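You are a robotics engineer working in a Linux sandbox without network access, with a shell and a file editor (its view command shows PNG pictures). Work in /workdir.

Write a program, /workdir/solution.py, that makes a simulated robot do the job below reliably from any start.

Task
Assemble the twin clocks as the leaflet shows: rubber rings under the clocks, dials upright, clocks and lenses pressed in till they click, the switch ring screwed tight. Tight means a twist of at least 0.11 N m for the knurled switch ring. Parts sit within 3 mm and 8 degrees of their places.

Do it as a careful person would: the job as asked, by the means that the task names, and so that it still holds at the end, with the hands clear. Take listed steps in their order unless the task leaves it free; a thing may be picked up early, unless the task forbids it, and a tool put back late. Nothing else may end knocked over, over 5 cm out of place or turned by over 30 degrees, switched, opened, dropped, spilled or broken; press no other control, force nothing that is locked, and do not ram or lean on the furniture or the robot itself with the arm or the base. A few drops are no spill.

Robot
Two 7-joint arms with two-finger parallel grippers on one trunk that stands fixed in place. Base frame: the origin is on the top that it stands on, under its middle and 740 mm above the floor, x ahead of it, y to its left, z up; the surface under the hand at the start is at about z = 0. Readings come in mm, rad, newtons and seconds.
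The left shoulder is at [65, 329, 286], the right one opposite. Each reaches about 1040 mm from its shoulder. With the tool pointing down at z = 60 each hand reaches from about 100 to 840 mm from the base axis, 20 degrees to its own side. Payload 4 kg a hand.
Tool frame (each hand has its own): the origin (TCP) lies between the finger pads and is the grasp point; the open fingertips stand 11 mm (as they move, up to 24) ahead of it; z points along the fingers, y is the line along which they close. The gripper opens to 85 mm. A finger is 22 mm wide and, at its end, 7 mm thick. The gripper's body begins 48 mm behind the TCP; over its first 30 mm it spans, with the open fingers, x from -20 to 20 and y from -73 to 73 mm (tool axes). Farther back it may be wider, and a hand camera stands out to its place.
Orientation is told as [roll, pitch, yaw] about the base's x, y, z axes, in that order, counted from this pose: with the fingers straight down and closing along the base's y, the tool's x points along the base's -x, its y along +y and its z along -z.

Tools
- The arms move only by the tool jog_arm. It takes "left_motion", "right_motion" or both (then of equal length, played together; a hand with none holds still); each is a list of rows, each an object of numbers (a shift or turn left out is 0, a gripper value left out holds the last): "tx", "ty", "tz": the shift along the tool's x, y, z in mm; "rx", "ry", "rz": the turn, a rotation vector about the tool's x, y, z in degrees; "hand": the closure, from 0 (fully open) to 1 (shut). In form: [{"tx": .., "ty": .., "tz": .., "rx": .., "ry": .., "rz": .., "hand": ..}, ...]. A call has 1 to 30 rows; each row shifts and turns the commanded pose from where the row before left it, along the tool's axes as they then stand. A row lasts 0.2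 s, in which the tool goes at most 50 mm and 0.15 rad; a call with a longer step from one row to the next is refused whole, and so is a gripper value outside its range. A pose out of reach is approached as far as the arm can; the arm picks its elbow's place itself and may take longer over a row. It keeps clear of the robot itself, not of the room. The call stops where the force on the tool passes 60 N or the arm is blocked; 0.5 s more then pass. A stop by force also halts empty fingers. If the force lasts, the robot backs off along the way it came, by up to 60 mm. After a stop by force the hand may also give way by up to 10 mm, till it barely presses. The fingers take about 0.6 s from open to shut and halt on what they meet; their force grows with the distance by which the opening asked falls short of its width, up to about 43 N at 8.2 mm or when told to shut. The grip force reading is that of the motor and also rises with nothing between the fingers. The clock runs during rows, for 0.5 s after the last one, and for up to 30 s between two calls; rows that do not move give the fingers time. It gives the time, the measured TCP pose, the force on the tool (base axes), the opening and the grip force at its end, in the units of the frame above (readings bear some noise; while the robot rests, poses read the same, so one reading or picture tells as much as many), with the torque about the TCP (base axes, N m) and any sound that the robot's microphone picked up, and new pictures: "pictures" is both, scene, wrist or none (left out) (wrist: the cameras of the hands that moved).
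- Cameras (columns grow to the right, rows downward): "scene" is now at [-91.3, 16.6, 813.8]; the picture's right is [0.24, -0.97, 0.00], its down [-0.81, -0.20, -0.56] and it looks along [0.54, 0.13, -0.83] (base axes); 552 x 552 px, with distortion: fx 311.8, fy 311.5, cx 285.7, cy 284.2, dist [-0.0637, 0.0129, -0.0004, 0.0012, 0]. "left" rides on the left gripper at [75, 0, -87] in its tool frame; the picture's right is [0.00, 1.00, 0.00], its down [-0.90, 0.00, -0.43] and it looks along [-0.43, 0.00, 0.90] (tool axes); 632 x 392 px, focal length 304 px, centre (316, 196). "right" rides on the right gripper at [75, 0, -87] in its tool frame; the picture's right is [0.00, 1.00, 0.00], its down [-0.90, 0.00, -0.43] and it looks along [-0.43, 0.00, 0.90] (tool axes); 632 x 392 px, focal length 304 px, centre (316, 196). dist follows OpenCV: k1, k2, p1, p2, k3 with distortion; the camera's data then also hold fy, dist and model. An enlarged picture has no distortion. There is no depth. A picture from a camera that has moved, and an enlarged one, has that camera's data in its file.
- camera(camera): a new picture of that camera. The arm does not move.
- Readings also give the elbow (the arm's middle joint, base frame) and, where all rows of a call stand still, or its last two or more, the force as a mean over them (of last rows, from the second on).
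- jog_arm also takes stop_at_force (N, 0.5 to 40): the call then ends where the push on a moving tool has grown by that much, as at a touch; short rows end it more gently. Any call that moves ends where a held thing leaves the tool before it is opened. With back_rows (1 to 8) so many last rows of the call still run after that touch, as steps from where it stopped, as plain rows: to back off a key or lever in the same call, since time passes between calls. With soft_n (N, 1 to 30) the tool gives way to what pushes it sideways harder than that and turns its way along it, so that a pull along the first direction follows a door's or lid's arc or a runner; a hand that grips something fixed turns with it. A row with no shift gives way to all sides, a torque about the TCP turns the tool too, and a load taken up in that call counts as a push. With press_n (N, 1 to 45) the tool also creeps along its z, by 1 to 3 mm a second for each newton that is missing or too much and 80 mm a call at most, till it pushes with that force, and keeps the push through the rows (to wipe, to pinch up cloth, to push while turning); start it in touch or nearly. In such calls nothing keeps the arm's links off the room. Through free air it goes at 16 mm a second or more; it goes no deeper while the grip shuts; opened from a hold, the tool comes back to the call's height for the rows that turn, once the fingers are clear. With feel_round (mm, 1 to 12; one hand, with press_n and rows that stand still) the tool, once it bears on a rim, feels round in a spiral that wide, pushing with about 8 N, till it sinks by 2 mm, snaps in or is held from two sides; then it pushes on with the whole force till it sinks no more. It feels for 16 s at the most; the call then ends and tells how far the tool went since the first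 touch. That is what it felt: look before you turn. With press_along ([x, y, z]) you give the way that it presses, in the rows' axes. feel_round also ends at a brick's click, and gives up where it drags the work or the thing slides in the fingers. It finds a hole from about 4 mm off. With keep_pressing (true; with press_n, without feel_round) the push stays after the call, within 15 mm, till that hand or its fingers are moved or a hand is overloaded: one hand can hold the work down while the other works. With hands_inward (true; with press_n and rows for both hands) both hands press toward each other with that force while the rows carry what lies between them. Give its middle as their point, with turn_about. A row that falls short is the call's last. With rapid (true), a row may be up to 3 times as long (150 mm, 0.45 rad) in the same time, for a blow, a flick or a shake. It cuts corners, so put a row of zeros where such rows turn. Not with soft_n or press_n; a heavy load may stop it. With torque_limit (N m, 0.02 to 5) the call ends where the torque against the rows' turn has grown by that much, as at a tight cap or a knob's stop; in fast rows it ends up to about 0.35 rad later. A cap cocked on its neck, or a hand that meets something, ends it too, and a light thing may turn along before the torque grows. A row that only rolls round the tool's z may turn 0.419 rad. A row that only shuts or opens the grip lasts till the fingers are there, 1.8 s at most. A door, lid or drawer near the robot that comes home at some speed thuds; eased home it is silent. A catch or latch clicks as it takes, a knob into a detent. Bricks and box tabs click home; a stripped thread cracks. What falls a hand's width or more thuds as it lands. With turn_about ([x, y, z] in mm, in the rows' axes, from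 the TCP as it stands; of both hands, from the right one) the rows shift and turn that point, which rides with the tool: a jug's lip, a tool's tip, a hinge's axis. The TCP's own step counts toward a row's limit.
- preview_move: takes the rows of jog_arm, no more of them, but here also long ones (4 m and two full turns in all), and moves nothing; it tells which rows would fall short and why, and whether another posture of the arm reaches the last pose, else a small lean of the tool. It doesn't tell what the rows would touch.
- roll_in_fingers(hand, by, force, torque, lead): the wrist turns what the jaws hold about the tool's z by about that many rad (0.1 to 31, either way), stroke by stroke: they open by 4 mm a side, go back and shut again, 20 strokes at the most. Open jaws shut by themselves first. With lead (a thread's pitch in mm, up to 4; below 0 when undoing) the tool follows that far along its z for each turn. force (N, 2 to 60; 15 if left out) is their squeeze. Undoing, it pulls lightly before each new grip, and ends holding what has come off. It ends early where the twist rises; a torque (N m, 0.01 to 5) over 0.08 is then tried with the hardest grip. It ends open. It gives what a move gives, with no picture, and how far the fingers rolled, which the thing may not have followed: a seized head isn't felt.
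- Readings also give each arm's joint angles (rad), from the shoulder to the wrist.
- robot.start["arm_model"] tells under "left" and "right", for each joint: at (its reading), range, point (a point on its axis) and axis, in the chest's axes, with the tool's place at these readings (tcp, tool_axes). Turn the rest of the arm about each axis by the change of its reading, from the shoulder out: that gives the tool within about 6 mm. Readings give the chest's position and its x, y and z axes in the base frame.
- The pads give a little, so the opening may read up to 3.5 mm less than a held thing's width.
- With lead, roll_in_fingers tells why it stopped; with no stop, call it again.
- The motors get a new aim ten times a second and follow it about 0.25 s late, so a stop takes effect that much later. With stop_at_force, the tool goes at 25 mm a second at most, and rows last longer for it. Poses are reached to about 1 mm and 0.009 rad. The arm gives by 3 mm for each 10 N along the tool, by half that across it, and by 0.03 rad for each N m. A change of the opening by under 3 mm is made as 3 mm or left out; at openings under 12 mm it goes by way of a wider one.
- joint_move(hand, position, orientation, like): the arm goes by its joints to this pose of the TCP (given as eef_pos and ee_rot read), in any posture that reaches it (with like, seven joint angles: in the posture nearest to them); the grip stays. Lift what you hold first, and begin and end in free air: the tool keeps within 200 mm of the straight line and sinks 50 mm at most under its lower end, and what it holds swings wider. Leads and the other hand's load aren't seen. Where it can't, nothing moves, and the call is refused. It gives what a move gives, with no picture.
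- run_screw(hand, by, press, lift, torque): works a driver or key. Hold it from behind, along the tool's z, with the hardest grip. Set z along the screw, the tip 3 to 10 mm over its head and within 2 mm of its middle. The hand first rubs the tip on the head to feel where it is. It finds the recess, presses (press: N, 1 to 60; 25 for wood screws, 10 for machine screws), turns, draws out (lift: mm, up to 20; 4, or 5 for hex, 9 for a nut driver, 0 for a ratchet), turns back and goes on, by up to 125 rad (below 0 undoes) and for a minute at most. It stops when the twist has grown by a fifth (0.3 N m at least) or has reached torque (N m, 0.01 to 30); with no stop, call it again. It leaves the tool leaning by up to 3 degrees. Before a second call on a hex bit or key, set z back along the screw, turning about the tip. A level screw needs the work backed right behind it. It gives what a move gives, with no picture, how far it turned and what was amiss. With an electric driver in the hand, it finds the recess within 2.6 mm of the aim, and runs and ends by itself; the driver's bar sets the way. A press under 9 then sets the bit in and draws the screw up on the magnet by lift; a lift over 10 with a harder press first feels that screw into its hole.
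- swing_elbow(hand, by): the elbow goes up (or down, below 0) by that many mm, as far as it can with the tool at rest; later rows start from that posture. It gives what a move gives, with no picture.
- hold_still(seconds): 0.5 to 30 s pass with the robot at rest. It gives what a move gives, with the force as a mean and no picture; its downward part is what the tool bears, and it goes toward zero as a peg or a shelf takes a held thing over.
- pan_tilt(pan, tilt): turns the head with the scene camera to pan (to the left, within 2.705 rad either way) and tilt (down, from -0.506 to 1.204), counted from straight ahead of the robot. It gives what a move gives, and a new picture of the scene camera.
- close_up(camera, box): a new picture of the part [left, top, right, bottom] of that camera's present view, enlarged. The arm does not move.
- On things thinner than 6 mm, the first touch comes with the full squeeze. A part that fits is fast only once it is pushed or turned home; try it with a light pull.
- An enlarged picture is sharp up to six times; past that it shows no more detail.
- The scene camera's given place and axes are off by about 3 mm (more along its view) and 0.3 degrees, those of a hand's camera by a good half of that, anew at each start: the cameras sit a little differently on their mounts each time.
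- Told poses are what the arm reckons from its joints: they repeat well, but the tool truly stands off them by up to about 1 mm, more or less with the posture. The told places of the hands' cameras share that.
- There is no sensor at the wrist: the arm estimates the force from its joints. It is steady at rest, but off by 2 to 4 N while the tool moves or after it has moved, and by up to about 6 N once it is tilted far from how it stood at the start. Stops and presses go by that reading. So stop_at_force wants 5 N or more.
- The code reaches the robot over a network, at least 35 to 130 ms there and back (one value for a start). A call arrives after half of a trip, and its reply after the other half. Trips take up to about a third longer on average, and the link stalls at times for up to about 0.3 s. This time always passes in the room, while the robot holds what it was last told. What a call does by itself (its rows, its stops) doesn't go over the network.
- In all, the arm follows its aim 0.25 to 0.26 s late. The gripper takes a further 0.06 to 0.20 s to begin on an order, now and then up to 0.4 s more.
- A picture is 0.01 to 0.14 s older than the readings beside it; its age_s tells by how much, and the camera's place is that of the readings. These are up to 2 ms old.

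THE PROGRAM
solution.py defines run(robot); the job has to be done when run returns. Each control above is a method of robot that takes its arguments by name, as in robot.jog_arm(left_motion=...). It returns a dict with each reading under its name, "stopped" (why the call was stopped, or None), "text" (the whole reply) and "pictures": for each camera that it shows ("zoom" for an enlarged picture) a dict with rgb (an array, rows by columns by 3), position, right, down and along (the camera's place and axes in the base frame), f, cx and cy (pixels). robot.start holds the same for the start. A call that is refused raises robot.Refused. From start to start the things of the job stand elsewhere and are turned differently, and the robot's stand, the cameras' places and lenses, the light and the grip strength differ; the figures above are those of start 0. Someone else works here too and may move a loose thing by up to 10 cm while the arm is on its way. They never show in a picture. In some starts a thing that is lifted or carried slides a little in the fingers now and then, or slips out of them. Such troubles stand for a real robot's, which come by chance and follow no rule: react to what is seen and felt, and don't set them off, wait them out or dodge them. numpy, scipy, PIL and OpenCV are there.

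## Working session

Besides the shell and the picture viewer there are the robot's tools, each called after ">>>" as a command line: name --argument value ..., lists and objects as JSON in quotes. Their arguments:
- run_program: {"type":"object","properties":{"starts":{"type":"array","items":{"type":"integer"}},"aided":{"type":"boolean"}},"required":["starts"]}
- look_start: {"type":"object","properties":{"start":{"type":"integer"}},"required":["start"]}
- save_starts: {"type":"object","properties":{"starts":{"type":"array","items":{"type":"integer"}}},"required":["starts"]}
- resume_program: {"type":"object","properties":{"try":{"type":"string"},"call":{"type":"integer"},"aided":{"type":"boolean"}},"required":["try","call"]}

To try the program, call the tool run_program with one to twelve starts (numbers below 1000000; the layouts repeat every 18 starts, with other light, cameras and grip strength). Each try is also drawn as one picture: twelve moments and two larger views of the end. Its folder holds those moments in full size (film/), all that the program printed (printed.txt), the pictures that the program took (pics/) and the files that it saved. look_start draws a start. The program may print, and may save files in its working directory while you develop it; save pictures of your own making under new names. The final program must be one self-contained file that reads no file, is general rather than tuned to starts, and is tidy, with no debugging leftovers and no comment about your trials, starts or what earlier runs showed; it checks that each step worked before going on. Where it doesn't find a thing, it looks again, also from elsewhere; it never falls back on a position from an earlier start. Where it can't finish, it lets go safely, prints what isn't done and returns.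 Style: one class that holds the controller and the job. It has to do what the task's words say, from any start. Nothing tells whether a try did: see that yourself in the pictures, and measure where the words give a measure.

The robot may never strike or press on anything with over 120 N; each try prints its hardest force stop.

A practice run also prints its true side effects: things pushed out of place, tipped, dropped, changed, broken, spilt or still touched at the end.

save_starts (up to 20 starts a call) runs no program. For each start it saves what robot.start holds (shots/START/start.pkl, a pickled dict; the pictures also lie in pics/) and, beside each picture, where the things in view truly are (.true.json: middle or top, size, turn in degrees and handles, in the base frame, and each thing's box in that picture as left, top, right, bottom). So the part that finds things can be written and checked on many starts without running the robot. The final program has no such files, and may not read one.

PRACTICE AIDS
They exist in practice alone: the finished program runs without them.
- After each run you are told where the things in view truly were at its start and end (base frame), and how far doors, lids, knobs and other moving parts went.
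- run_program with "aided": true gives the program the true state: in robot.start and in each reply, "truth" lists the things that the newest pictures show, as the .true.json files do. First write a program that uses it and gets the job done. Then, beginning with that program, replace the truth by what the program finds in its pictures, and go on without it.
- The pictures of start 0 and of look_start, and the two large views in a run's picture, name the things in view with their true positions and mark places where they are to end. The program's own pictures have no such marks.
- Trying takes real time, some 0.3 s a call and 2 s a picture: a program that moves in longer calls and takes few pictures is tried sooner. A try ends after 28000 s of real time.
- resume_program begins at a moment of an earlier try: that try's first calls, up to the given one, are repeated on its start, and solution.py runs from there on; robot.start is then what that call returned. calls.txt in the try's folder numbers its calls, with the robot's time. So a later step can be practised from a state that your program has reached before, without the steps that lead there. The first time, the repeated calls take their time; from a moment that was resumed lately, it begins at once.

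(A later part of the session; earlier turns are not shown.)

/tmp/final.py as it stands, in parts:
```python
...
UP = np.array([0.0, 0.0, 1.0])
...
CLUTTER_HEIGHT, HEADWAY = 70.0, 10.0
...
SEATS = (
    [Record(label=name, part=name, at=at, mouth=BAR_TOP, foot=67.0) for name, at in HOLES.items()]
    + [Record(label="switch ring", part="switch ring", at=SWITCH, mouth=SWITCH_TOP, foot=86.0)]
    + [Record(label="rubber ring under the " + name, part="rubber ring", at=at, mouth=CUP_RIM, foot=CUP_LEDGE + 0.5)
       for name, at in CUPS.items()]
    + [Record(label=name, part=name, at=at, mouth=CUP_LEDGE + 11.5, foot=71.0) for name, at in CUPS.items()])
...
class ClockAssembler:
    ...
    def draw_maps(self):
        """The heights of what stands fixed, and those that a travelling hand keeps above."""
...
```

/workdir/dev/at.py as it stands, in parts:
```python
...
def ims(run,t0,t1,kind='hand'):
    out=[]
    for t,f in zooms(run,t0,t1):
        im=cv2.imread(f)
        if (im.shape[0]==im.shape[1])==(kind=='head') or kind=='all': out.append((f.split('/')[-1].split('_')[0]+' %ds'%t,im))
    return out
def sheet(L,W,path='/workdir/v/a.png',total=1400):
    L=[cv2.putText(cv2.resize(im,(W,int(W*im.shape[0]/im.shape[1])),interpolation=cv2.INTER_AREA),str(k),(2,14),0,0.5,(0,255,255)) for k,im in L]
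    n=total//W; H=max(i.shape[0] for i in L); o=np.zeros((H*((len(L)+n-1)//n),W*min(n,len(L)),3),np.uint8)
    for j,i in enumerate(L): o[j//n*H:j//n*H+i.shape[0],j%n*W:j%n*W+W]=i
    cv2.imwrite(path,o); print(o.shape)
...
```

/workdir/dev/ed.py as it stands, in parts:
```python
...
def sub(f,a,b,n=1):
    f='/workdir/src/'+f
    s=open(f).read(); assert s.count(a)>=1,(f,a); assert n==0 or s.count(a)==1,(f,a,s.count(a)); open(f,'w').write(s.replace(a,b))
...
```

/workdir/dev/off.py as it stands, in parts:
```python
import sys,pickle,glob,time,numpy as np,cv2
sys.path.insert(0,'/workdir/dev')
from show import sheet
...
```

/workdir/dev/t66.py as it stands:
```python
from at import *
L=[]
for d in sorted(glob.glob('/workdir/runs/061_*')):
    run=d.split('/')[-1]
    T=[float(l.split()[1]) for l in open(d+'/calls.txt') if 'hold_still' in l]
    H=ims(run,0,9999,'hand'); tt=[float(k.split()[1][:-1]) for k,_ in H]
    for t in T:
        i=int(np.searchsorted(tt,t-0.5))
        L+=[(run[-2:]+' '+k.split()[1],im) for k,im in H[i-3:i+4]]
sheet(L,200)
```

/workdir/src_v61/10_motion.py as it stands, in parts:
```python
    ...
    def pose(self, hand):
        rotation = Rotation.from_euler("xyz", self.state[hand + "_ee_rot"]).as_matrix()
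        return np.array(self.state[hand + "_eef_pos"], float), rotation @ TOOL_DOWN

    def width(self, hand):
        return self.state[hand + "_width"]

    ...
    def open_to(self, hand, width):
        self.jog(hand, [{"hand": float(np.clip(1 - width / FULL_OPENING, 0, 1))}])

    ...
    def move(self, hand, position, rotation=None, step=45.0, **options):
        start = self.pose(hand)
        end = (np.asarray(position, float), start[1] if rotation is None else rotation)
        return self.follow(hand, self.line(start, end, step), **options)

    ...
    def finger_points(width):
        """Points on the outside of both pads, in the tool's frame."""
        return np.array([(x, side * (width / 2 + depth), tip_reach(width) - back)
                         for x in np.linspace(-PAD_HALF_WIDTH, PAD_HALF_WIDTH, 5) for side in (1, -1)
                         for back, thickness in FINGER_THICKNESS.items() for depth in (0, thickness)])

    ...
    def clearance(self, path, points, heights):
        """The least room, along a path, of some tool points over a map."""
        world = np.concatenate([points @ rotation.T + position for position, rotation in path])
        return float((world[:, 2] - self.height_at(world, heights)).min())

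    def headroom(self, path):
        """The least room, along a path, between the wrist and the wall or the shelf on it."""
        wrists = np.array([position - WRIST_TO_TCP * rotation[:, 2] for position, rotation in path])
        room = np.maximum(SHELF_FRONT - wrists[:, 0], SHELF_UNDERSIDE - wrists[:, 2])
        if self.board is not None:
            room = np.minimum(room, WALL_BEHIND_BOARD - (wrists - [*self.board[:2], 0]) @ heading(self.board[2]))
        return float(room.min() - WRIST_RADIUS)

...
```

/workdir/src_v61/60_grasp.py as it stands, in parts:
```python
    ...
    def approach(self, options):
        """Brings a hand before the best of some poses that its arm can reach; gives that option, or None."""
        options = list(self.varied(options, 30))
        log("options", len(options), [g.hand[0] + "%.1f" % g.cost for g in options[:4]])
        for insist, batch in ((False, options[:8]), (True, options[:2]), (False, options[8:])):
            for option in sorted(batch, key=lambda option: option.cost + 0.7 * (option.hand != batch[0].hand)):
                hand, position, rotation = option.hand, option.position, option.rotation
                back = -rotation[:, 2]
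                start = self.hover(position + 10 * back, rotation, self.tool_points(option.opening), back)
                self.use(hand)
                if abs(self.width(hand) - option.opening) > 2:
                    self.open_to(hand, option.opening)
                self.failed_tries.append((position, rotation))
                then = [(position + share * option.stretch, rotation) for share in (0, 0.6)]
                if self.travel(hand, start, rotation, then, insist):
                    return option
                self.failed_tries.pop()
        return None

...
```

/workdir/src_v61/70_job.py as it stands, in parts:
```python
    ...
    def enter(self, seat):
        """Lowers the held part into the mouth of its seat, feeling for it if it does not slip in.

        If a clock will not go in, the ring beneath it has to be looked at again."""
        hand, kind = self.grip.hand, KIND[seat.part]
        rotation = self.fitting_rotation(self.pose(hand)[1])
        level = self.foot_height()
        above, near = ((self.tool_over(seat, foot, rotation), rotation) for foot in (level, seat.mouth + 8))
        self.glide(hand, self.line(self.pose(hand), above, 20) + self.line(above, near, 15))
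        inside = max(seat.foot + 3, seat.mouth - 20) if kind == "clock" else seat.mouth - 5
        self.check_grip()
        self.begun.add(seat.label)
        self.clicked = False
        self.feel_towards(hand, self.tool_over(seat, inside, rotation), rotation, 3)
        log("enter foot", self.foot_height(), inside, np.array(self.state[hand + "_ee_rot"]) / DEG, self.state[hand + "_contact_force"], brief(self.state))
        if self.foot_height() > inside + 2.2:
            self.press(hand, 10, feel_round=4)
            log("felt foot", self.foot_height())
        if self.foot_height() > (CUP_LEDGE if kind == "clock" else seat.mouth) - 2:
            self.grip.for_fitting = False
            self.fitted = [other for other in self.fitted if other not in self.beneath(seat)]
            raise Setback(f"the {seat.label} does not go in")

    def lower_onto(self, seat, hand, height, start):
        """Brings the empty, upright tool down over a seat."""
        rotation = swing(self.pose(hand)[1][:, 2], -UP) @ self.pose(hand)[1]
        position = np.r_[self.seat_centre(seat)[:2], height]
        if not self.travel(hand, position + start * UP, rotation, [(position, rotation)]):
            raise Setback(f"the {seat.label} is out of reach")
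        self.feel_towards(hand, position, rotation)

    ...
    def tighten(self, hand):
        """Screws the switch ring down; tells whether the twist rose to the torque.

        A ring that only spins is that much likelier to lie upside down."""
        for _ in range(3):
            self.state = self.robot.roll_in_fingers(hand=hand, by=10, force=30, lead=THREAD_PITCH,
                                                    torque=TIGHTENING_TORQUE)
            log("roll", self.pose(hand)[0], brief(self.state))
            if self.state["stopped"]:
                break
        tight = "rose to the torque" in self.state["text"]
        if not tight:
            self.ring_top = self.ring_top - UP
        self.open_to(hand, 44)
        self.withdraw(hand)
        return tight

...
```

View /workdir/v/a.png

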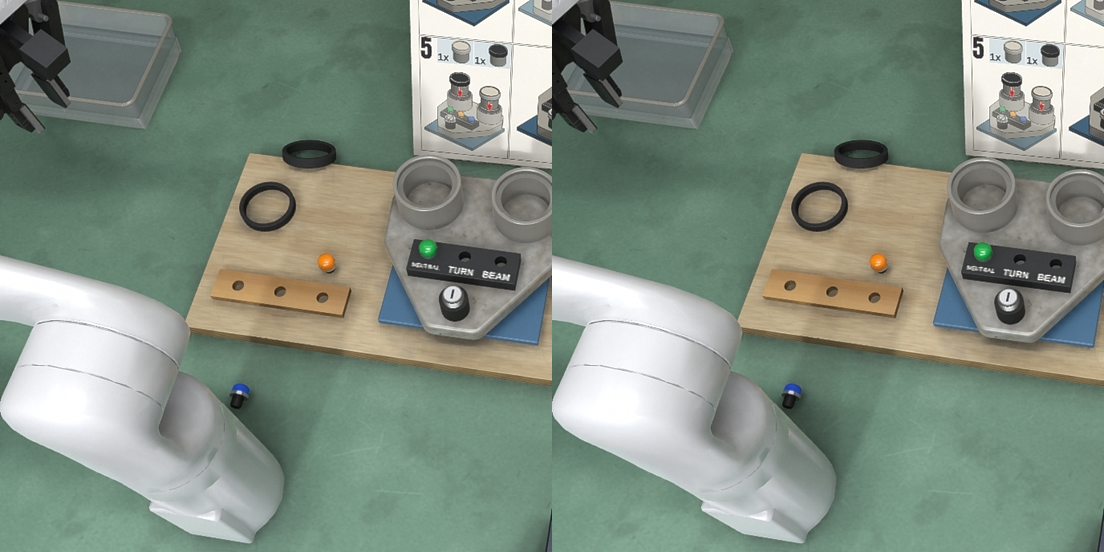

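```bash
cd /workdir; cat > /tmp/e.py <<'EOF'
import sys
sys.path.insert(0,'/workdir/dev')
from ed import sub
sub('10_motion.py','''    def headroom(self, path):''','''    def ready_fingers(self, hand, width):
        """Sets the opening of an empty hand, rising first if the fingers would sweep over anything too closely."""
        sweep = np.vstack([self.finger_points(between) for between in np.linspace(self.width(hand), width, 6)])
        room = self.clearance([self.pose(hand)], sweep, self.airspace)
        if room < HEADWAY / 2:
            self.move(hand, self.pose(hand)[0] + (HEADWAY - room) * UP)
        self.open_to(hand, width)

    def headroom(self, path):''')
sub('60_grasp.py','''                if abs(self.width(hand) - option.opening) > 2:
                    self.open_to(hand, option.opening)''','''                if abs(self.width(hand) - option.opening) > 2:
                    self.ready_fingers(hand, option.opening)''')
sub('70_job.py','''        self.clicked = False
        self.open_to(hand, width)
''','''        self.clicked = False
        self.ready_fingers(hand, width)
''')
sub('70_job.py','''            self.open_to(hand, 44)
            self.lower_onto(''','''            self.ready_fingers(hand, 44)
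            self.lower_onto(''')
EOF
python /tmp/e.py; python final.py; cp solution.py final_v62.py; rm -rf src_v62; cp -r src src_v62; diff final_v61.py solution.py; cd dev; cat > t68.py <<'EOF'
from off import *
A=ClockAssembler(Fake); A.board=np.array([321.,150,0]); A.housing=np.array([319.,150,0]); A.leaflet=np.array([505.,42,0.03]); A.fitted=SEATS[:1]; A.draw_maps()
A.move=lambda h,p:print('rise to',p); A.open_to=lambda h,w:print('open',w)
for p in ([381.43,232.33,115.67],[266,230,136.3],[350,560,180.]):
    A.state={'right_eef_pos':p,'right_ee_rot':[0,0,np.arctan2(-0.91,-0.42)],'right_width':85.3}
    print('room open / narrowed',[round(A.clearance([A.pose('right')],A.finger_points(w),A.heights),1) for w in (85.3,34.6)]); A.ready_fingers('right',34.6)
EOF
python t68.py
```

```text
2067 lines; long: []
debug left: []
attrs never read: set()
443a444,451
>     def ready_fingers(self, hand, width):
>         """Sets the opening of an empty hand, rising first if the fingers would sweep over anything too closely."""
>         sweep = np.vstack([self.finger_points(between) for between in np.linspace(self.width(hand), width, 6)])
>         room = self.clearance([self.pose(hand)], sweep, self.airspace)
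>         if room < HEADWAY / 2:
>             self.move(hand, self.pose(hand)[0] + (HEADWAY - room) * UP)
>         self.open_to(hand, width)
> 
1489c1497
<                     self.open_to(hand, option.opening)
---
>                     self.ready_fingers(hand, option.opening)
1854c1862
<         self.open_to(hand, width)
---
>         self.ready_fingers(hand, width)
1933c1941
<             self.open_to(hand, 44)
---
>             self.ready_fingers(hand, 44)
room open / narrowed [78.8, -7.4]
rise to [381.43 232.33 133.12]
open 34.6
room open / narrowed [48.1, 49.2]
open 34.6
room open / narrowed [169.1, 156.9]
open 34.6
```

>>> run_program --starts '[90075,90076,90077,90078,90079,90080,90081,90082,90083,90084]'

```text
start 90075: the program ran to its end; ended at 534 s after 378 calls; force stops 0; side effects: none; picture: runs/062_start90075/film.png
truly, at the start (base frame, mm): clock housing middle [319.0, 150.0, 59.0], turned -90.0 degrees; rubber mounting ring middle [361.0, 385.0, 24.0], turned -90.0 degrees; rubber mounting ring middle [361.0, 293.0, 24.0], turned -90.0 degrees; green lamp lens middle [222.0, 316.0, 30.0], turned -88.0 degrees; orange lamp lens middle [295.0, 329.0, 30.0], turned 93.0 degrees; blue lamp lens middle [214.0, 387.0, 30.0], turned 89.0 degrees; black speedometer middle [394.0, -95.0, 42.0], turned -53.0 degrees; white rev counter middle [413.0, 6.0, 42.0], turned 3.0 degrees; knurled switch ring middle [266.0, -30.0, 23.0], turned -90.0 degrees; clocks leaflet middle [574.0, 182.0, 133.0], turned -90.0 degrees; clock parts board middle [321.0, 150.0, 13.0], turned -90.0 degrees
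truly, at the end (base frame, mm): clock housing middle [319.0, 150.0, 59.0], turned -90.0 degrees; rubber mounting ring middle [369.0, 100.0, 100.0], turned -151.0 degrees; rubber mounting ring middle [369.0, 200.0, 100.0], turned -91.0 degrees; green lamp lens middle [303.0, 186.0, 79.0], turned -178.0 degrees; orange lamp lens middle [303.0, 150.0, 79.0], turned 96.0 degrees; blue lamp lens middle [303.0, 114.0, 79.0], turned 118.0 degrees; black speedometer middle [369.0, 200.0, 95.0], turned -90.0 degrees; white rev counter middle [369.0, 100.0, 95.0], turned -89.0 degrees; knurled switch ring middle [252.0, 150.0, 91.0], turned -133.0 degrees; yellow duster middle [359.0, -393.0, 22.0], its own corners [[418.0, -370.0, 5.0], [465.0, -434.0, 17.0], [309.0, -335.0, 43.0], [354.0, -303.0, 1.0]], 20% lying open; water tub middle [516.0, 650.0, 28.0], turned -90.0 degrees; clock parts board middle [321.0, 150.0, 13.0], turned -90.0 degrees; clocks leaflet middle [574.0, 182.0, 133.0], turned -90.0 degrees
The twin clocks are assembled.

start 90076: the program ran to its end; ended at 455 s after 309 calls; force stops 0; side effects: none; picture: runs/062_start90076/film.png
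truly, at the start (base frame, mm): clock housing middle [319.0, 0.0, 59.0], turned -90.0 degrees; rubber mounting ring middle [399.0, 237.0, 24.0], turned 86.0 degrees; rubber mounting ring middle [361.0, 143.0, 24.0], turned -90.0 degrees; green lamp lens middle [300.0, 169.0, 30.0], turned -172.0 degrees; orange lamp lens middle [216.0, 192.0, 30.0], turned 150.0 degrees; blue lamp lens middle [261.0, 235.0, 30.0], turned -90.0 degrees; black speedometer middle [343.0, -250.0, 42.0], turned 154.0 degrees; white rev counter middle [366.0, -145.0, 42.0], turned -115.0 degrees; knurled switch ring middle [266.0, -180.0, 23.0], turned -90.0 degrees; clocks leaflet middle [564.0, -71.0, 133.0], turned -86.0 degrees; clock parts board middle [321.0, 0.0, 13.0], turned -90.0 degrees
truly, at the end (base frame, mm): clock housing middle [319.0, 0.0, 59.0], turned -90.0 degrees; rubber mounting ring middle [369.0, 50.0, 100.0], turned 86.0 degrees; rubber mounting ring middle [369.0, -50.0, 100.0], turned -90.0 degrees; green lamp lens middle [303.0, 36.0, 79.0], turned 97.0 degrees; orange lamp lens middle [303.0, 0.0, 79.0], turned 59.0 degrees; blue lamp lens middle [303.0, -36.0, 79.0], turned -89.0 degrees; black speedometer middle [369.0, 50.0, 95.0], turned -90.0 degrees; white rev counter middle [369.0, -50.0, 95.0], turned -90.0 degrees; knurled switch ring middle [252.0, 0.0, 91.0], turned -90.0 degrees; yellow duster middle [359.0, -543.0, 22.0], its own corners [[418.0, -520.0, 5.0], [465.0, -584.0, 17.0], [309.0, -485.0, 43.0], [354.0, -453.0, 1.0]], 20% lying open; water tub middle [516.0, 500.0, 28.0], turned -90.0 degrees
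The twin clocks are assembled.

start 90077: the program ran to its end; ended at 509 s after 338 calls; force stops 0; side effects: none; picture: runs/062_start90077/film.png
truly, at the start (base frame, mm): clock housing middle [319.0, 50.0, 59.0], turned -90.0 degrees; rubber mounting ring middle [381.0, 292.0, 24.0], turned -78.0 degrees; rubber mounting ring middle [361.0, 193.0, 24.0], turned -90.0 degrees; green lamp lens middle [216.0, 229.0, 30.0], turned 87.0 degrees; orange lamp lens middle [289.0, 195.0, 30.0], turned -173.0 degrees; blue lamp lens middle [261.0, 285.0, 30.0], turned -90.0 degrees; black speedometer middle [348.0, -189.0, 42.0], turned -102.0 degrees; white rev counter middle [428.0, -112.0, 42.0], turned -13.0 degrees; knurled switch ring middle [266.0, -130.0, 23.0], turned -90.0 degrees; clocks leaflet middle [589.0, 55.0, 133.0], turned -93.0 degrees; clock parts board middle [321.0, 50.0, 13.0], turned -90.0 degrees
truly, at the end (base frame, mm): clock housing middle [319.0, 50.0, 59.0], turned -90.0 degrees; rubber mounting ring middle [368.0, 100.0, 100.0], turned -80.0 degrees; rubber mounting ring middle [368.0, 0.0, 100.0], turned -89.0 degrees; green lamp lens middle [303.0, 86.0, 79.0], turned -96.0 degrees; orange lamp lens middle [303.0, 50.0, 79.0], turned 96.0 degrees; blue lamp lens middle [303.0, 14.0, 79.0], turned -121.0 degrees; black speedometer middle [369.0, 100.0, 95.0], turned -90.0 degrees; white rev counter middle [368.0, 0.0, 95.0], turned -90.0 degrees; knurled switch ring middle [252.0, 50.0, 91.0], turned -62.0 degrees; yellow duster middle [359.0, -493.0, 22.0], its own corners [[418.0, -470.0, 5.0], [465.0, -534.0, 17.0], [309.0, -435.0, 43.0], [354.0, -403.0, 1.0]], 20% lying open; water tub middle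 [516.0, 550.0, 28.0], turned -90.0 degrees
The twin clocks are assembled.

start 90078: the program ran to its end; ended at 603 s after 410 calls; force stops 0; side effects: none; picture: runs/062_start90078/film.png
truly, at the start (base frame, mm): clock housing middle [294.0, 35.0, 59.0], turned 75.0 degrees; rubber mounting ring middle [339.0, 280.0, 24.0], turned 149.0 degrees; rubber mounting ring middle [384.0, 197.0, 24.0], turned 177.0 degrees; green lamp lens middle [223.0, 245.0, 30.0], turned -92.0 degrees; orange lamp lens middle [222.0, 200.0, 30.0], turned -92.0 degrees; blue lamp lens middle [131.0, 287.0, 12.0], turned -123.0 degrees; black speedometer middle [229.0, -195.0, 42.0], turned 13.0 degrees; white rev counter middle [424.0, -163.0, 27.0], turned 92.0 degrees; knurled switch ring middle [217.0, -125.0, 23.0], turned -92.0 degrees; clocks leaflet middle [549.0, 162.0, 133.0], turned -85.0 degrees; clock parts board middle [277.0, 53.0, 13.0], turned -92.0 degrees; yellow duster middle [309.0, -493.0, 22.0], its own corners [[368.0, -470.0, 5.0], [415.0, -534.0, 17.0], [259.0, -435.0, 43.0], [304.0, -403.0, 1.0]], 20% lying open; water tub middle [466.0, 550.0, 28.0], turned -90.0 degrees
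truly, at the end (base frame, mm): clock housing middle [295.0, 35.0, 59.0], turned 75.0 degrees; rubber mounting ring middle [234.0, 0.0, 100.0], turned -124.0 degrees; rubber mounting ring middle [260.0, 96.0, 100.0], turned 180.0 degrees; green lamp lens middle [301.0, -4.0, 79.0], turned -91.0 degrees; orange lamp lens middle [310.0, 31.0, 79.0], turned -62.0 degrees; blue lamp lens middle [320.0, 66.0, 79.0], turned -92.0 degrees; black speedometer middle [234.0, 0.0, 95.0], turned 75.0 degrees; white rev counter middle [259.0, 96.0, 95.0], turned 75.0 degrees; knurled switch ring middle [360.0, 18.0, 91.0], turned -90.0 degrees; yellow duster middle [309.0, -493.0, 22.0], its own corners [[368.0, -470.0, 5.0], [415.0, -534.0, 17.0], [259.0, -435.0, 43.0], [304.0, -403.0, 1.0]], 20% lying open; water tub middle [466.0, 550.0, 28.0], turned -90.0 degrees
The twin clocks are assembled.

start 90079: the program ran to its end; ended at 540 s after 360 calls; force stops 0; side effects: none; picture: runs/062_start90079/film.png
truly, at the start (base frame, mm): clock housing middle [319.0, 100.0, 59.0], turned -90.0 degrees; rubber mounting ring middle [425.0, 341.0, 24.0], turned 117.0 degrees; rubber mounting ring middle [361.0, 243.0, 24.0], turned -90.0 degrees; green lamp lens middle [309.0, 344.0, 30.0], turned -165.0 degrees; orange lamp lens middle [296.0, 303.0, 30.0], turned 44.0 degrees; blue lamp lens middle [199.0, 301.0, 12.0], turned -140.0 degrees; black speedometer middle [309.0, -148.0, 42.0], turned 80.0 degrees; white rev counter middle [464.0, -44.0, 30.0], turned 160.0 degrees; knurled switch ring middle [266.0, -80.0, 23.0], turned -90.0 degrees; clocks leaflet middle [586.0, 104.0, 133.0], turned -89.0 degrees; clock parts board middle [321.0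, 100.0, 13.0], turned -90.0 degrees; water tub middle [516.0, 600.0, 28.0], turned -90.0 degrees
truly, at the end (base frame, mm): clock housing middle [319.0, 100.0, 59.0], turned -90.0 degrees; rubber mounting ring middle [370.0, 50.0, 100.0], turned 59.0 degrees; rubber mounting ring middle [369.0, 150.0, 100.0], turned -92.0 degrees; green lamp lens middle [303.0, 136.0, 79.0], turned -164.0 degrees; orange lamp lens middle [303.0, 100.0, 79.0], turned 13.0 degrees; blue lamp lens middle [303.0, 64.0, 79.0], turned -140.0 degrees; black speedometer middle [369.0, 150.0, 95.0], turned -90.0 degrees; white rev counter middle [369.0, 50.0, 95.0], turned -90.0 degrees; knurled switch ring middle [252.0, 100.0, 91.0], turned -60.0 degrees; yellow duster middle [359.0, -443.0, 22.0], its own corners [[418.0, -420.0, 5.0], [465.0, -484.0, 17.0], [309.0, -385.0, 43.0], [354.0, -353.0, 1.0]], 20% lying open; water tub middle [516.0, 600.0, 28.0], turned -90.0 degrees
The twin clocks are assembled.

start 90080: the program ran to its end; ended at 762 s after 527 calls; force stops 0; side effects: none; picture: runs/062_start90080/film.png
truly, at the start (base frame, mm): clock housing middle [267.0, 62.0, 59.0], turned -85.0 degrees; rubber mounting ring middle [255.0, 310.0, 24.0], turned -40.0 degrees; rubber mounting ring middle [370.0, 245.0, 21.0], turned 9.0 degrees; green lamp lens middle [261.0, 226.0, 30.0], turned 154.0 degrees; black speedometer middle [306.0, -187.0, 42.0], turned 23.0 degrees; white rev counter middle [326.0, -79.0, 42.0], turned -110.0 degrees; knurled switch ring middle [229.0, -122.0, 23.0], turned -85.0 degrees; clocks leaflet middle [537.0, 73.0, 133.0], turned -85.0 degrees; clock parts board middle [269.0, 62.0, 13.0], turned -85.0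 degrees
truly, at the end (base frame, mm): clock housing middle [267.0, 62.0, 59.0], turned -85.0 degrees; rubber mounting ring middle [313.0, 116.0, 100.0], turned -71.0 degrees; rubber mounting ring middle [321.0, 17.0, 100.0], turned -59.0 degrees; green lamp lens middle [248.0, 97.0, 79.0], turned 65.0 degrees; orange lamp lens middle [251.0, 61.0, 79.0], turned -130.0 degrees; blue lamp lens middle [254.0, 25.0, 79.0], turned -58.0 degrees; black speedometer middle [313.0, 116.0, 95.0], turned -85.0 degrees; white rev counter middle [321.0, 16.0, 95.0], turned -85.0 degrees; knurled switch ring middle [201.0, 56.0, 91.0], turned -55.0 degrees; yellow duster middle [309.0, -443.0, 22.0], its own corners [[368.0, -420.0, 5.0], [415.0, -484.0, 17.0], [259.0, -385.0, 43.0], [304.0, -353.0, 1.0]], 20% lying open; water tub middle [466.0, 600.0, 28.0], turned -90.0 degrees
The twin clocks are assembled.

start 90081: the program ran to its end; ended at 571 s after 401 calls; force stops 0; side effects: none; picture: runs/062_start90081/film.png
truly, at the start (base frame, mm): clock housing middle [269.0, 150.0, 59.0], turned -90.0 degrees; rubber mounting ring middle [311.0, 385.0, 24.0], turned -90.0 degrees; rubber mounting ring middle [311.0, 293.0, 24.0], turned -90.0 degrees; green lamp lens middle [185.0, 342.0, 30.0], turned -169.0 degrees; orange lamp lens middle [211.0, 295.0, 30.0], turned -90.0 degrees; blue lamp lens middle [211.0, 385.0, 30.0], turned -90.0 degrees; black speedometer middle [316.0, -75.0, 42.0], turned -70.0 degrees; white rev counter middle [409.0, 10.0, 31.0], turned -180.0 degrees; knurled switch ring middle [216.0, -30.0, 23.0], turned -90.0 degrees; clocks leaflet middle [549.0, 163.0, 133.0], turned -96.0 degrees; clock parts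 board middle [271.0, 150.0, 13.0], turned -90.0 degrees
truly, at the end (base frame, mm): clock housing middle [269.0, 150.0, 59.0], turned -90.0 degrees; rubber mounting ring middle [320.0, 101.0, 100.0], turned -179.0 degrees; rubber mounting ring middle [319.0, 200.0, 100.0], turned -92.0 degrees; green lamp lens middle [253.0, 186.0, 79.0], turned 161.0 degrees; orange lamp lens middle [253.0, 150.0, 79.0], turned -180.0 degrees; blue lamp lens middle [253.0, 114.0, 79.0], turned -59.0 degrees; black speedometer middle [319.0, 200.0, 95.0], turned -90.0 degrees; white rev counter middle [319.0, 100.0, 95.0], turned -89.0 degrees; knurled switch ring middle [202.0, 150.0, 91.0], turned -117.0 degrees; water tub middle [466.0, 650.0, 28.0], turned -90.0 degrees; yellow duster middle [309.0, -393.0, 22.0], its own corners [[368.0, -370.0, 5.0], [415.0, -434.0, 17.0], [259.0, -335.0, 43.0], [304.0, -303.0, 1.0]], 20% lying open; clock parts board middle [271.0, 150.0, 13.0], turned -90.0 degrees
The twin clocks are assembled.

start 90082: the program ran to its end; ended at 476 s after 314 calls; force stops 0; side effects: none; picture: runs/062_start90082/film.png
truly, at the start (base frame, mm): clock housing middle [269.0, 0.0, 59.0], turned -90.0 degrees; rubber mounting ring middle [335.0, 246.0, 24.0], turned -84.0 degrees; rubber mounting ring middle [370.0, 154.0, 24.0], turned -42.0 degrees; green lamp lens middle [211.0, 190.0, 30.0], turned -90.0 degrees; orange lamp lens middle [253.0, 185.0, 30.0], turned -151.0 degrees; blue lamp lens middle [139.0, 237.0, 12.0], turned 73.0 degrees; black speedometer middle [316.0, -225.0, 42.0], turned -70.0 degrees; white rev counter middle [316.0, -145.0, 42.0], turned -115.0 degrees; knurled switch ring middle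 [216.0, -180.0, 23.0], turned -90.0 degrees; clocks leaflet middle [531.0, 28.0, 133.0], turned -92.0 degrees; clock parts board middle [271.0, 0.0, 13.0], turned -90.0 degrees; water tub middle [466.0, 500.0, 28.0], turned -90.0 degrees
truly, at the end (base frame, mm): clock housing middle [269.0, 0.0, 59.0], turned -90.0 degrees; rubber mounting ring middle [319.0, 51.0, 100.0], turned -55.0 degrees; rubber mounting ring middle [318.0, -49.0, 100.0], turned -39.0 degrees; green lamp lens middle [253.0, 37.0, 79.0], turned -177.0 degrees; orange lamp lens middle [253.0, 1.0, 79.0], turned 120.0 degrees; blue lamp lens middle [253.0, -35.0, 79.0], turned 73.0 degrees; black speedometer middle [319.0, 50.0, 95.0], turned -90.0 degrees; white rev counter middle [319.0, -50.0, 95.0], turned -91.0 degrees; knurled switch ring middle [202.0, 1.0, 91.0], turned -63.0 degrees; yellow duster middle [309.0, -543.0, 22.0], its own corners [[368.0, -520.0, 5.0], [415.0, -584.0, 17.0], [259.0, -485.0, 43.0], [304.0, -453.0, 1.0]], 20% lying open; water tub middle [466.0, 500.0, 28.0], turned -90.0 degrees
The twin clocks are assembled.

start 90083: the program ran to its end; ended at 556 s after 370 calls; force stops 0; side effects: none; picture: runs/062_start90083/film.png
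truly, at the start (base frame, mm): clock housing middle [319.0, 150.0, 59.0], turned -90.0 degrees; rubber mounting ring middle [361.0, 385.0, 24.0], turned -90.0 degrees; rubber mounting ring middle [438.0, 362.0, 20.0], turned -172.0 degrees; green lamp lens middle [291.0, 356.0, 30.0], turned 75.0 degrees; orange lamp lens middle [298.0, 299.0, 30.0], turned -62.0 degrees; blue lamp lens middle [149.0, 353.0, 9.0], turned 99.0 degrees; black speedometer middle [379.0, -97.0, 42.0], turned -84.0 degrees; white rev counter middle [366.0, 5.0, 42.0], turned -115.0 degrees; knurled switch ring middle [266.0, -30.0, 23.0], turned -90.0 degrees; clocks leaflet middle [569.0, 42.0, 133.0], turned -88.0 degrees; clock parts board middle [321.0, 150.0, 13.0], turned -90.0 degrees; water tub middle [516.0, 650.0, 28.0], turned -90.0 degrees
truly, at the end (base frame, mm): clock housing middle [319.0, 150.0, 59.0], turned -90.0 degrees; rubber mounting ring middle [369.0, 201.0, 100.0], turned -87.0 degrees; rubber mounting ring middle [369.0, 100.0, 100.0], turned -148.0 degrees; green lamp lens middle [303.0, 186.0, 79.0], turned 103.0 degrees; orange lamp lens middle [303.0, 150.0, 79.0], turned -91.0 degrees; blue lamp lens middle [303.0, 114.0, 79.0], turned 176.0 degrees; black speedometer middle [369.0, 200.0, 95.0], turned -90.0 degrees; white rev counter middle [369.0, 100.0, 95.0], turned -90.0 degrees; knurled switch ring middle [252.0, 150.0, 91.0], turned -112.0 degrees; yellow duster middle [359.0, -393.0, 22.0], its own corners [[418.0, -370.0, 5.0], [465.0, -434.0, 17.0], [309.0, -335.0, 43.0], [354.0, -303.0, 1.0]], 20% lying open; water tub middle [516.0, 650.0, 28.0], turned -90.0 degrees; clock parts board middle [321.0, 150.0, 13.0], turned -90.0 degrees
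The twin clocks are assembled.

start 90084: the program ran to its end; ended at 808 s after 517 calls; force stops 0; side effects: none; picture: runs/062_start90084/film.png
truly, at the start (base frame, mm): clock housing middle [269.0, 50.0, 59.0], turned -90.0 degrees; rubber mounting ring middle [311.0, 285.0, 24.0], turned -90.0 degrees; rubber mounting ring middle [357.0, 198.0, 24.0], turned -106.0 degrees; green lamp lens middle [253.0, 232.0, 30.0], turned -125.0 degrees; orange lamp lens middle [41.0, 271.0, 9.0], turned -124.0 degrees; blue lamp lens middle [131.0, 284.0, 12.0], turned 42.0 degrees; black speedometer middle [271.0, -198.0, 42.0], turned -69.0 degrees; white rev counter middle [316.0, -95.0, 42.0], turned -115.0 degrees; knurled switch ring middle [216.0, -130.0, 23.0], turned -90.0 degrees; clocks leaflet middle [546.0, 43.0, 133.0], turned -85.0 degrees; clock parts board middle [271.0, 50.0, 13.0], turned -90.0 degrees; water tub middle [466.0, 550.0, 28.0], turned -90.0 degrees
truly, at the end (base frame, mm): clock housing middle [269.0, 51.0, 59.0], turned -90.0 degrees; rubber mounting ring middle [319.0, 101.0, 100.0], turned -120.0 degrees; rubber mounting ring middle [318.0, 0.0, 100.0], turned -106.0 degrees; green lamp lens middle [253.0, 87.0, 79.0], turned 144.0 degrees; orange lamp lens middle [253.0, 51.0, 79.0], turned -80.0 degrees; blue lamp lens middle [252.0, 15.0, 79.0], turned 20.0 degrees; black speedometer middle [319.0, 100.0, 95.0], turned -90.0 degrees; white rev counter middle [318.0, 0.0, 95.0], turned -90.0 degrees; knurled switch ring middle [202.0, 51.0, 91.0], turned -90.0 degrees; yellow duster middle [309.0, -493.0, 22.0], its own corners [[368.0, -470.0, 5.0], [415.0, -534.0, 17.0], [259.0, -435.0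, 43.0], [304.0, -403.0, 1.0]], 20% lying open; water tub middle [466.0, 550.0, 28.0], turned -90.0 degrees
The twin clocks are assembled.
```

```bash
cd /workdir; cmp solution.py final_v62.py && echo same; for d in runs/062_*; do echo $d $(grep hold_still $d/calls.txt | awk '{print $2}') "| rolls" $(grep -c roll_in $d/calls.txt); done; cd dev; sed -i 's/061_\*/062_*/' t66.py; python t66.py; cp ../v/a.png ../v/b.png; python - <<'EOF'
from at import *
sheet(ims('062_start90080',40,999,'hand')+ims('062_start90084',40,999,'hand'),116)
EOF
```

```text
same
runs/062_start90075 201.1 | rolls 2
runs/062_start90076 | rolls 2
runs/062_start90077 | rolls 2
runs/062_start90078 | rolls 2
runs/062_start90079 | rolls 2
runs/062_start90080 535.5 | rolls 2
runs/062_start90081 | rolls 2
runs/062_start90082 | rolls 2
runs/062_start90083 | rolls 2
runs/062_start90084 | rolls 2
(248, 1400, 3)
(1065, 1392, 3)
```

View /workdir/v/b.png

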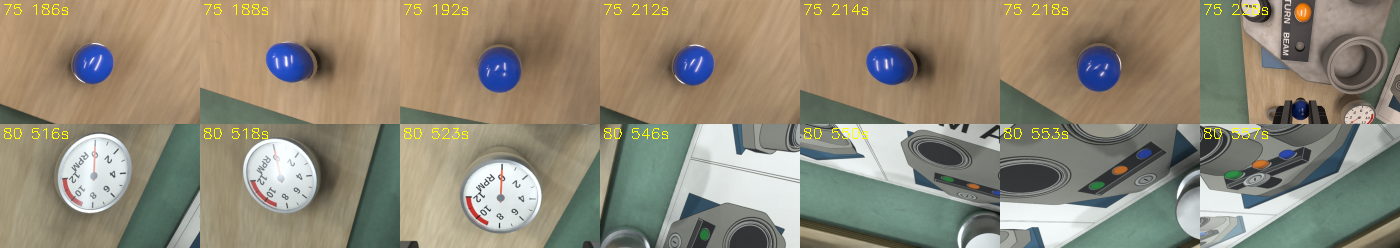

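View /workdir/v/a.png

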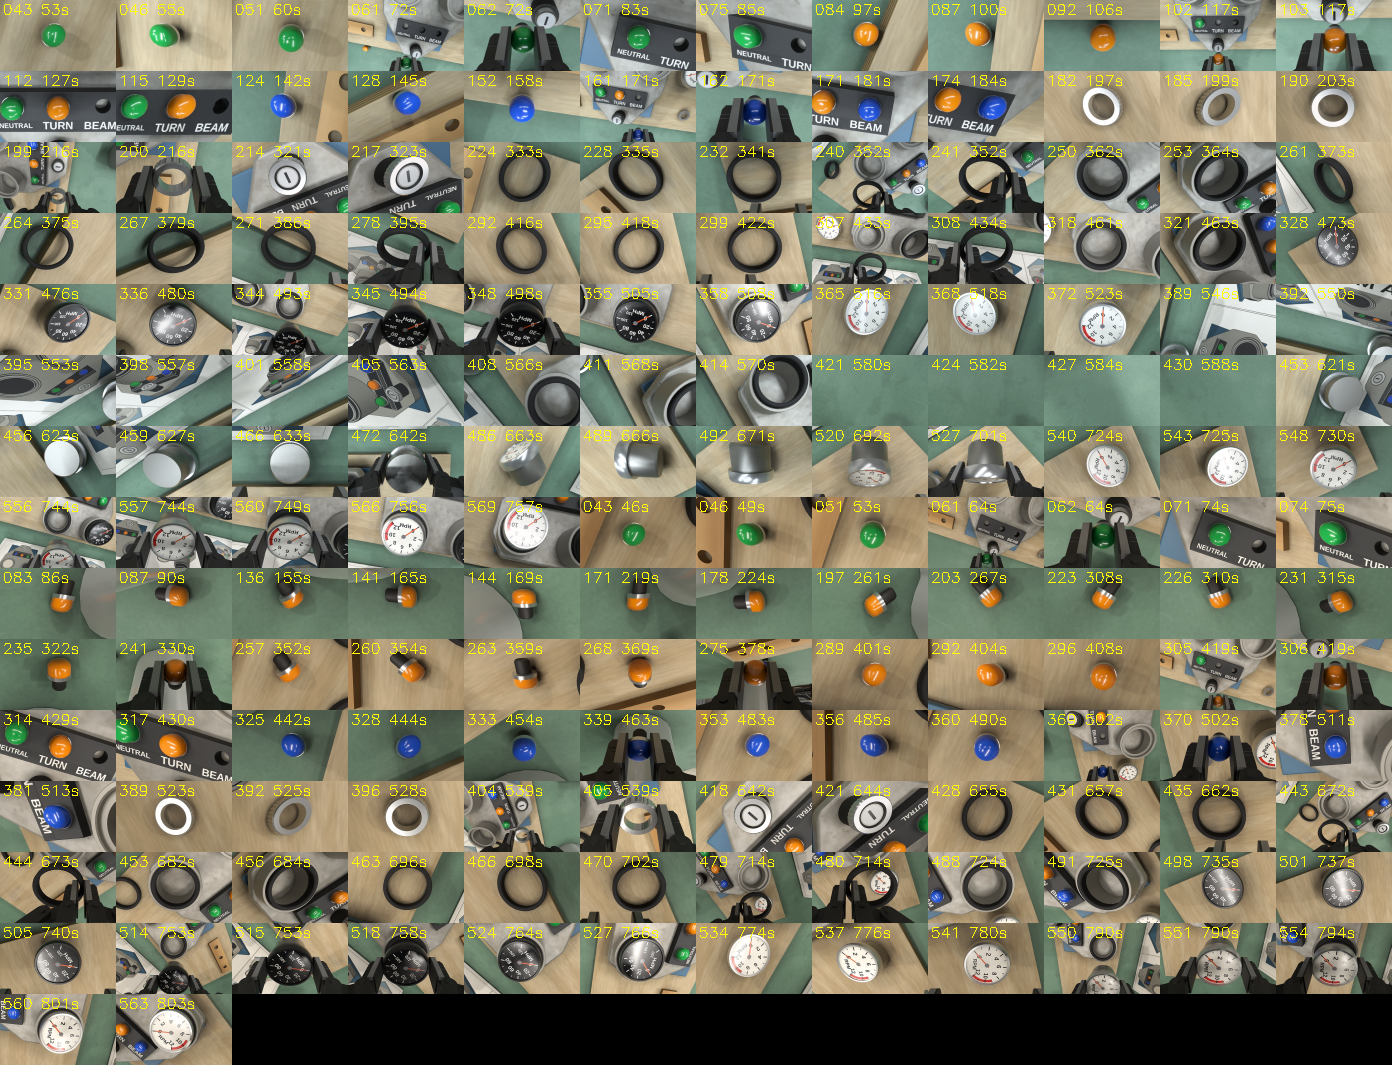

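```bash
cd /workdir && cmp solution.py final_v62.py && echo same && python3 -c "import ast;ast.parse(open('solution.py').read());print('parses')"
```

```text
same
parses
```

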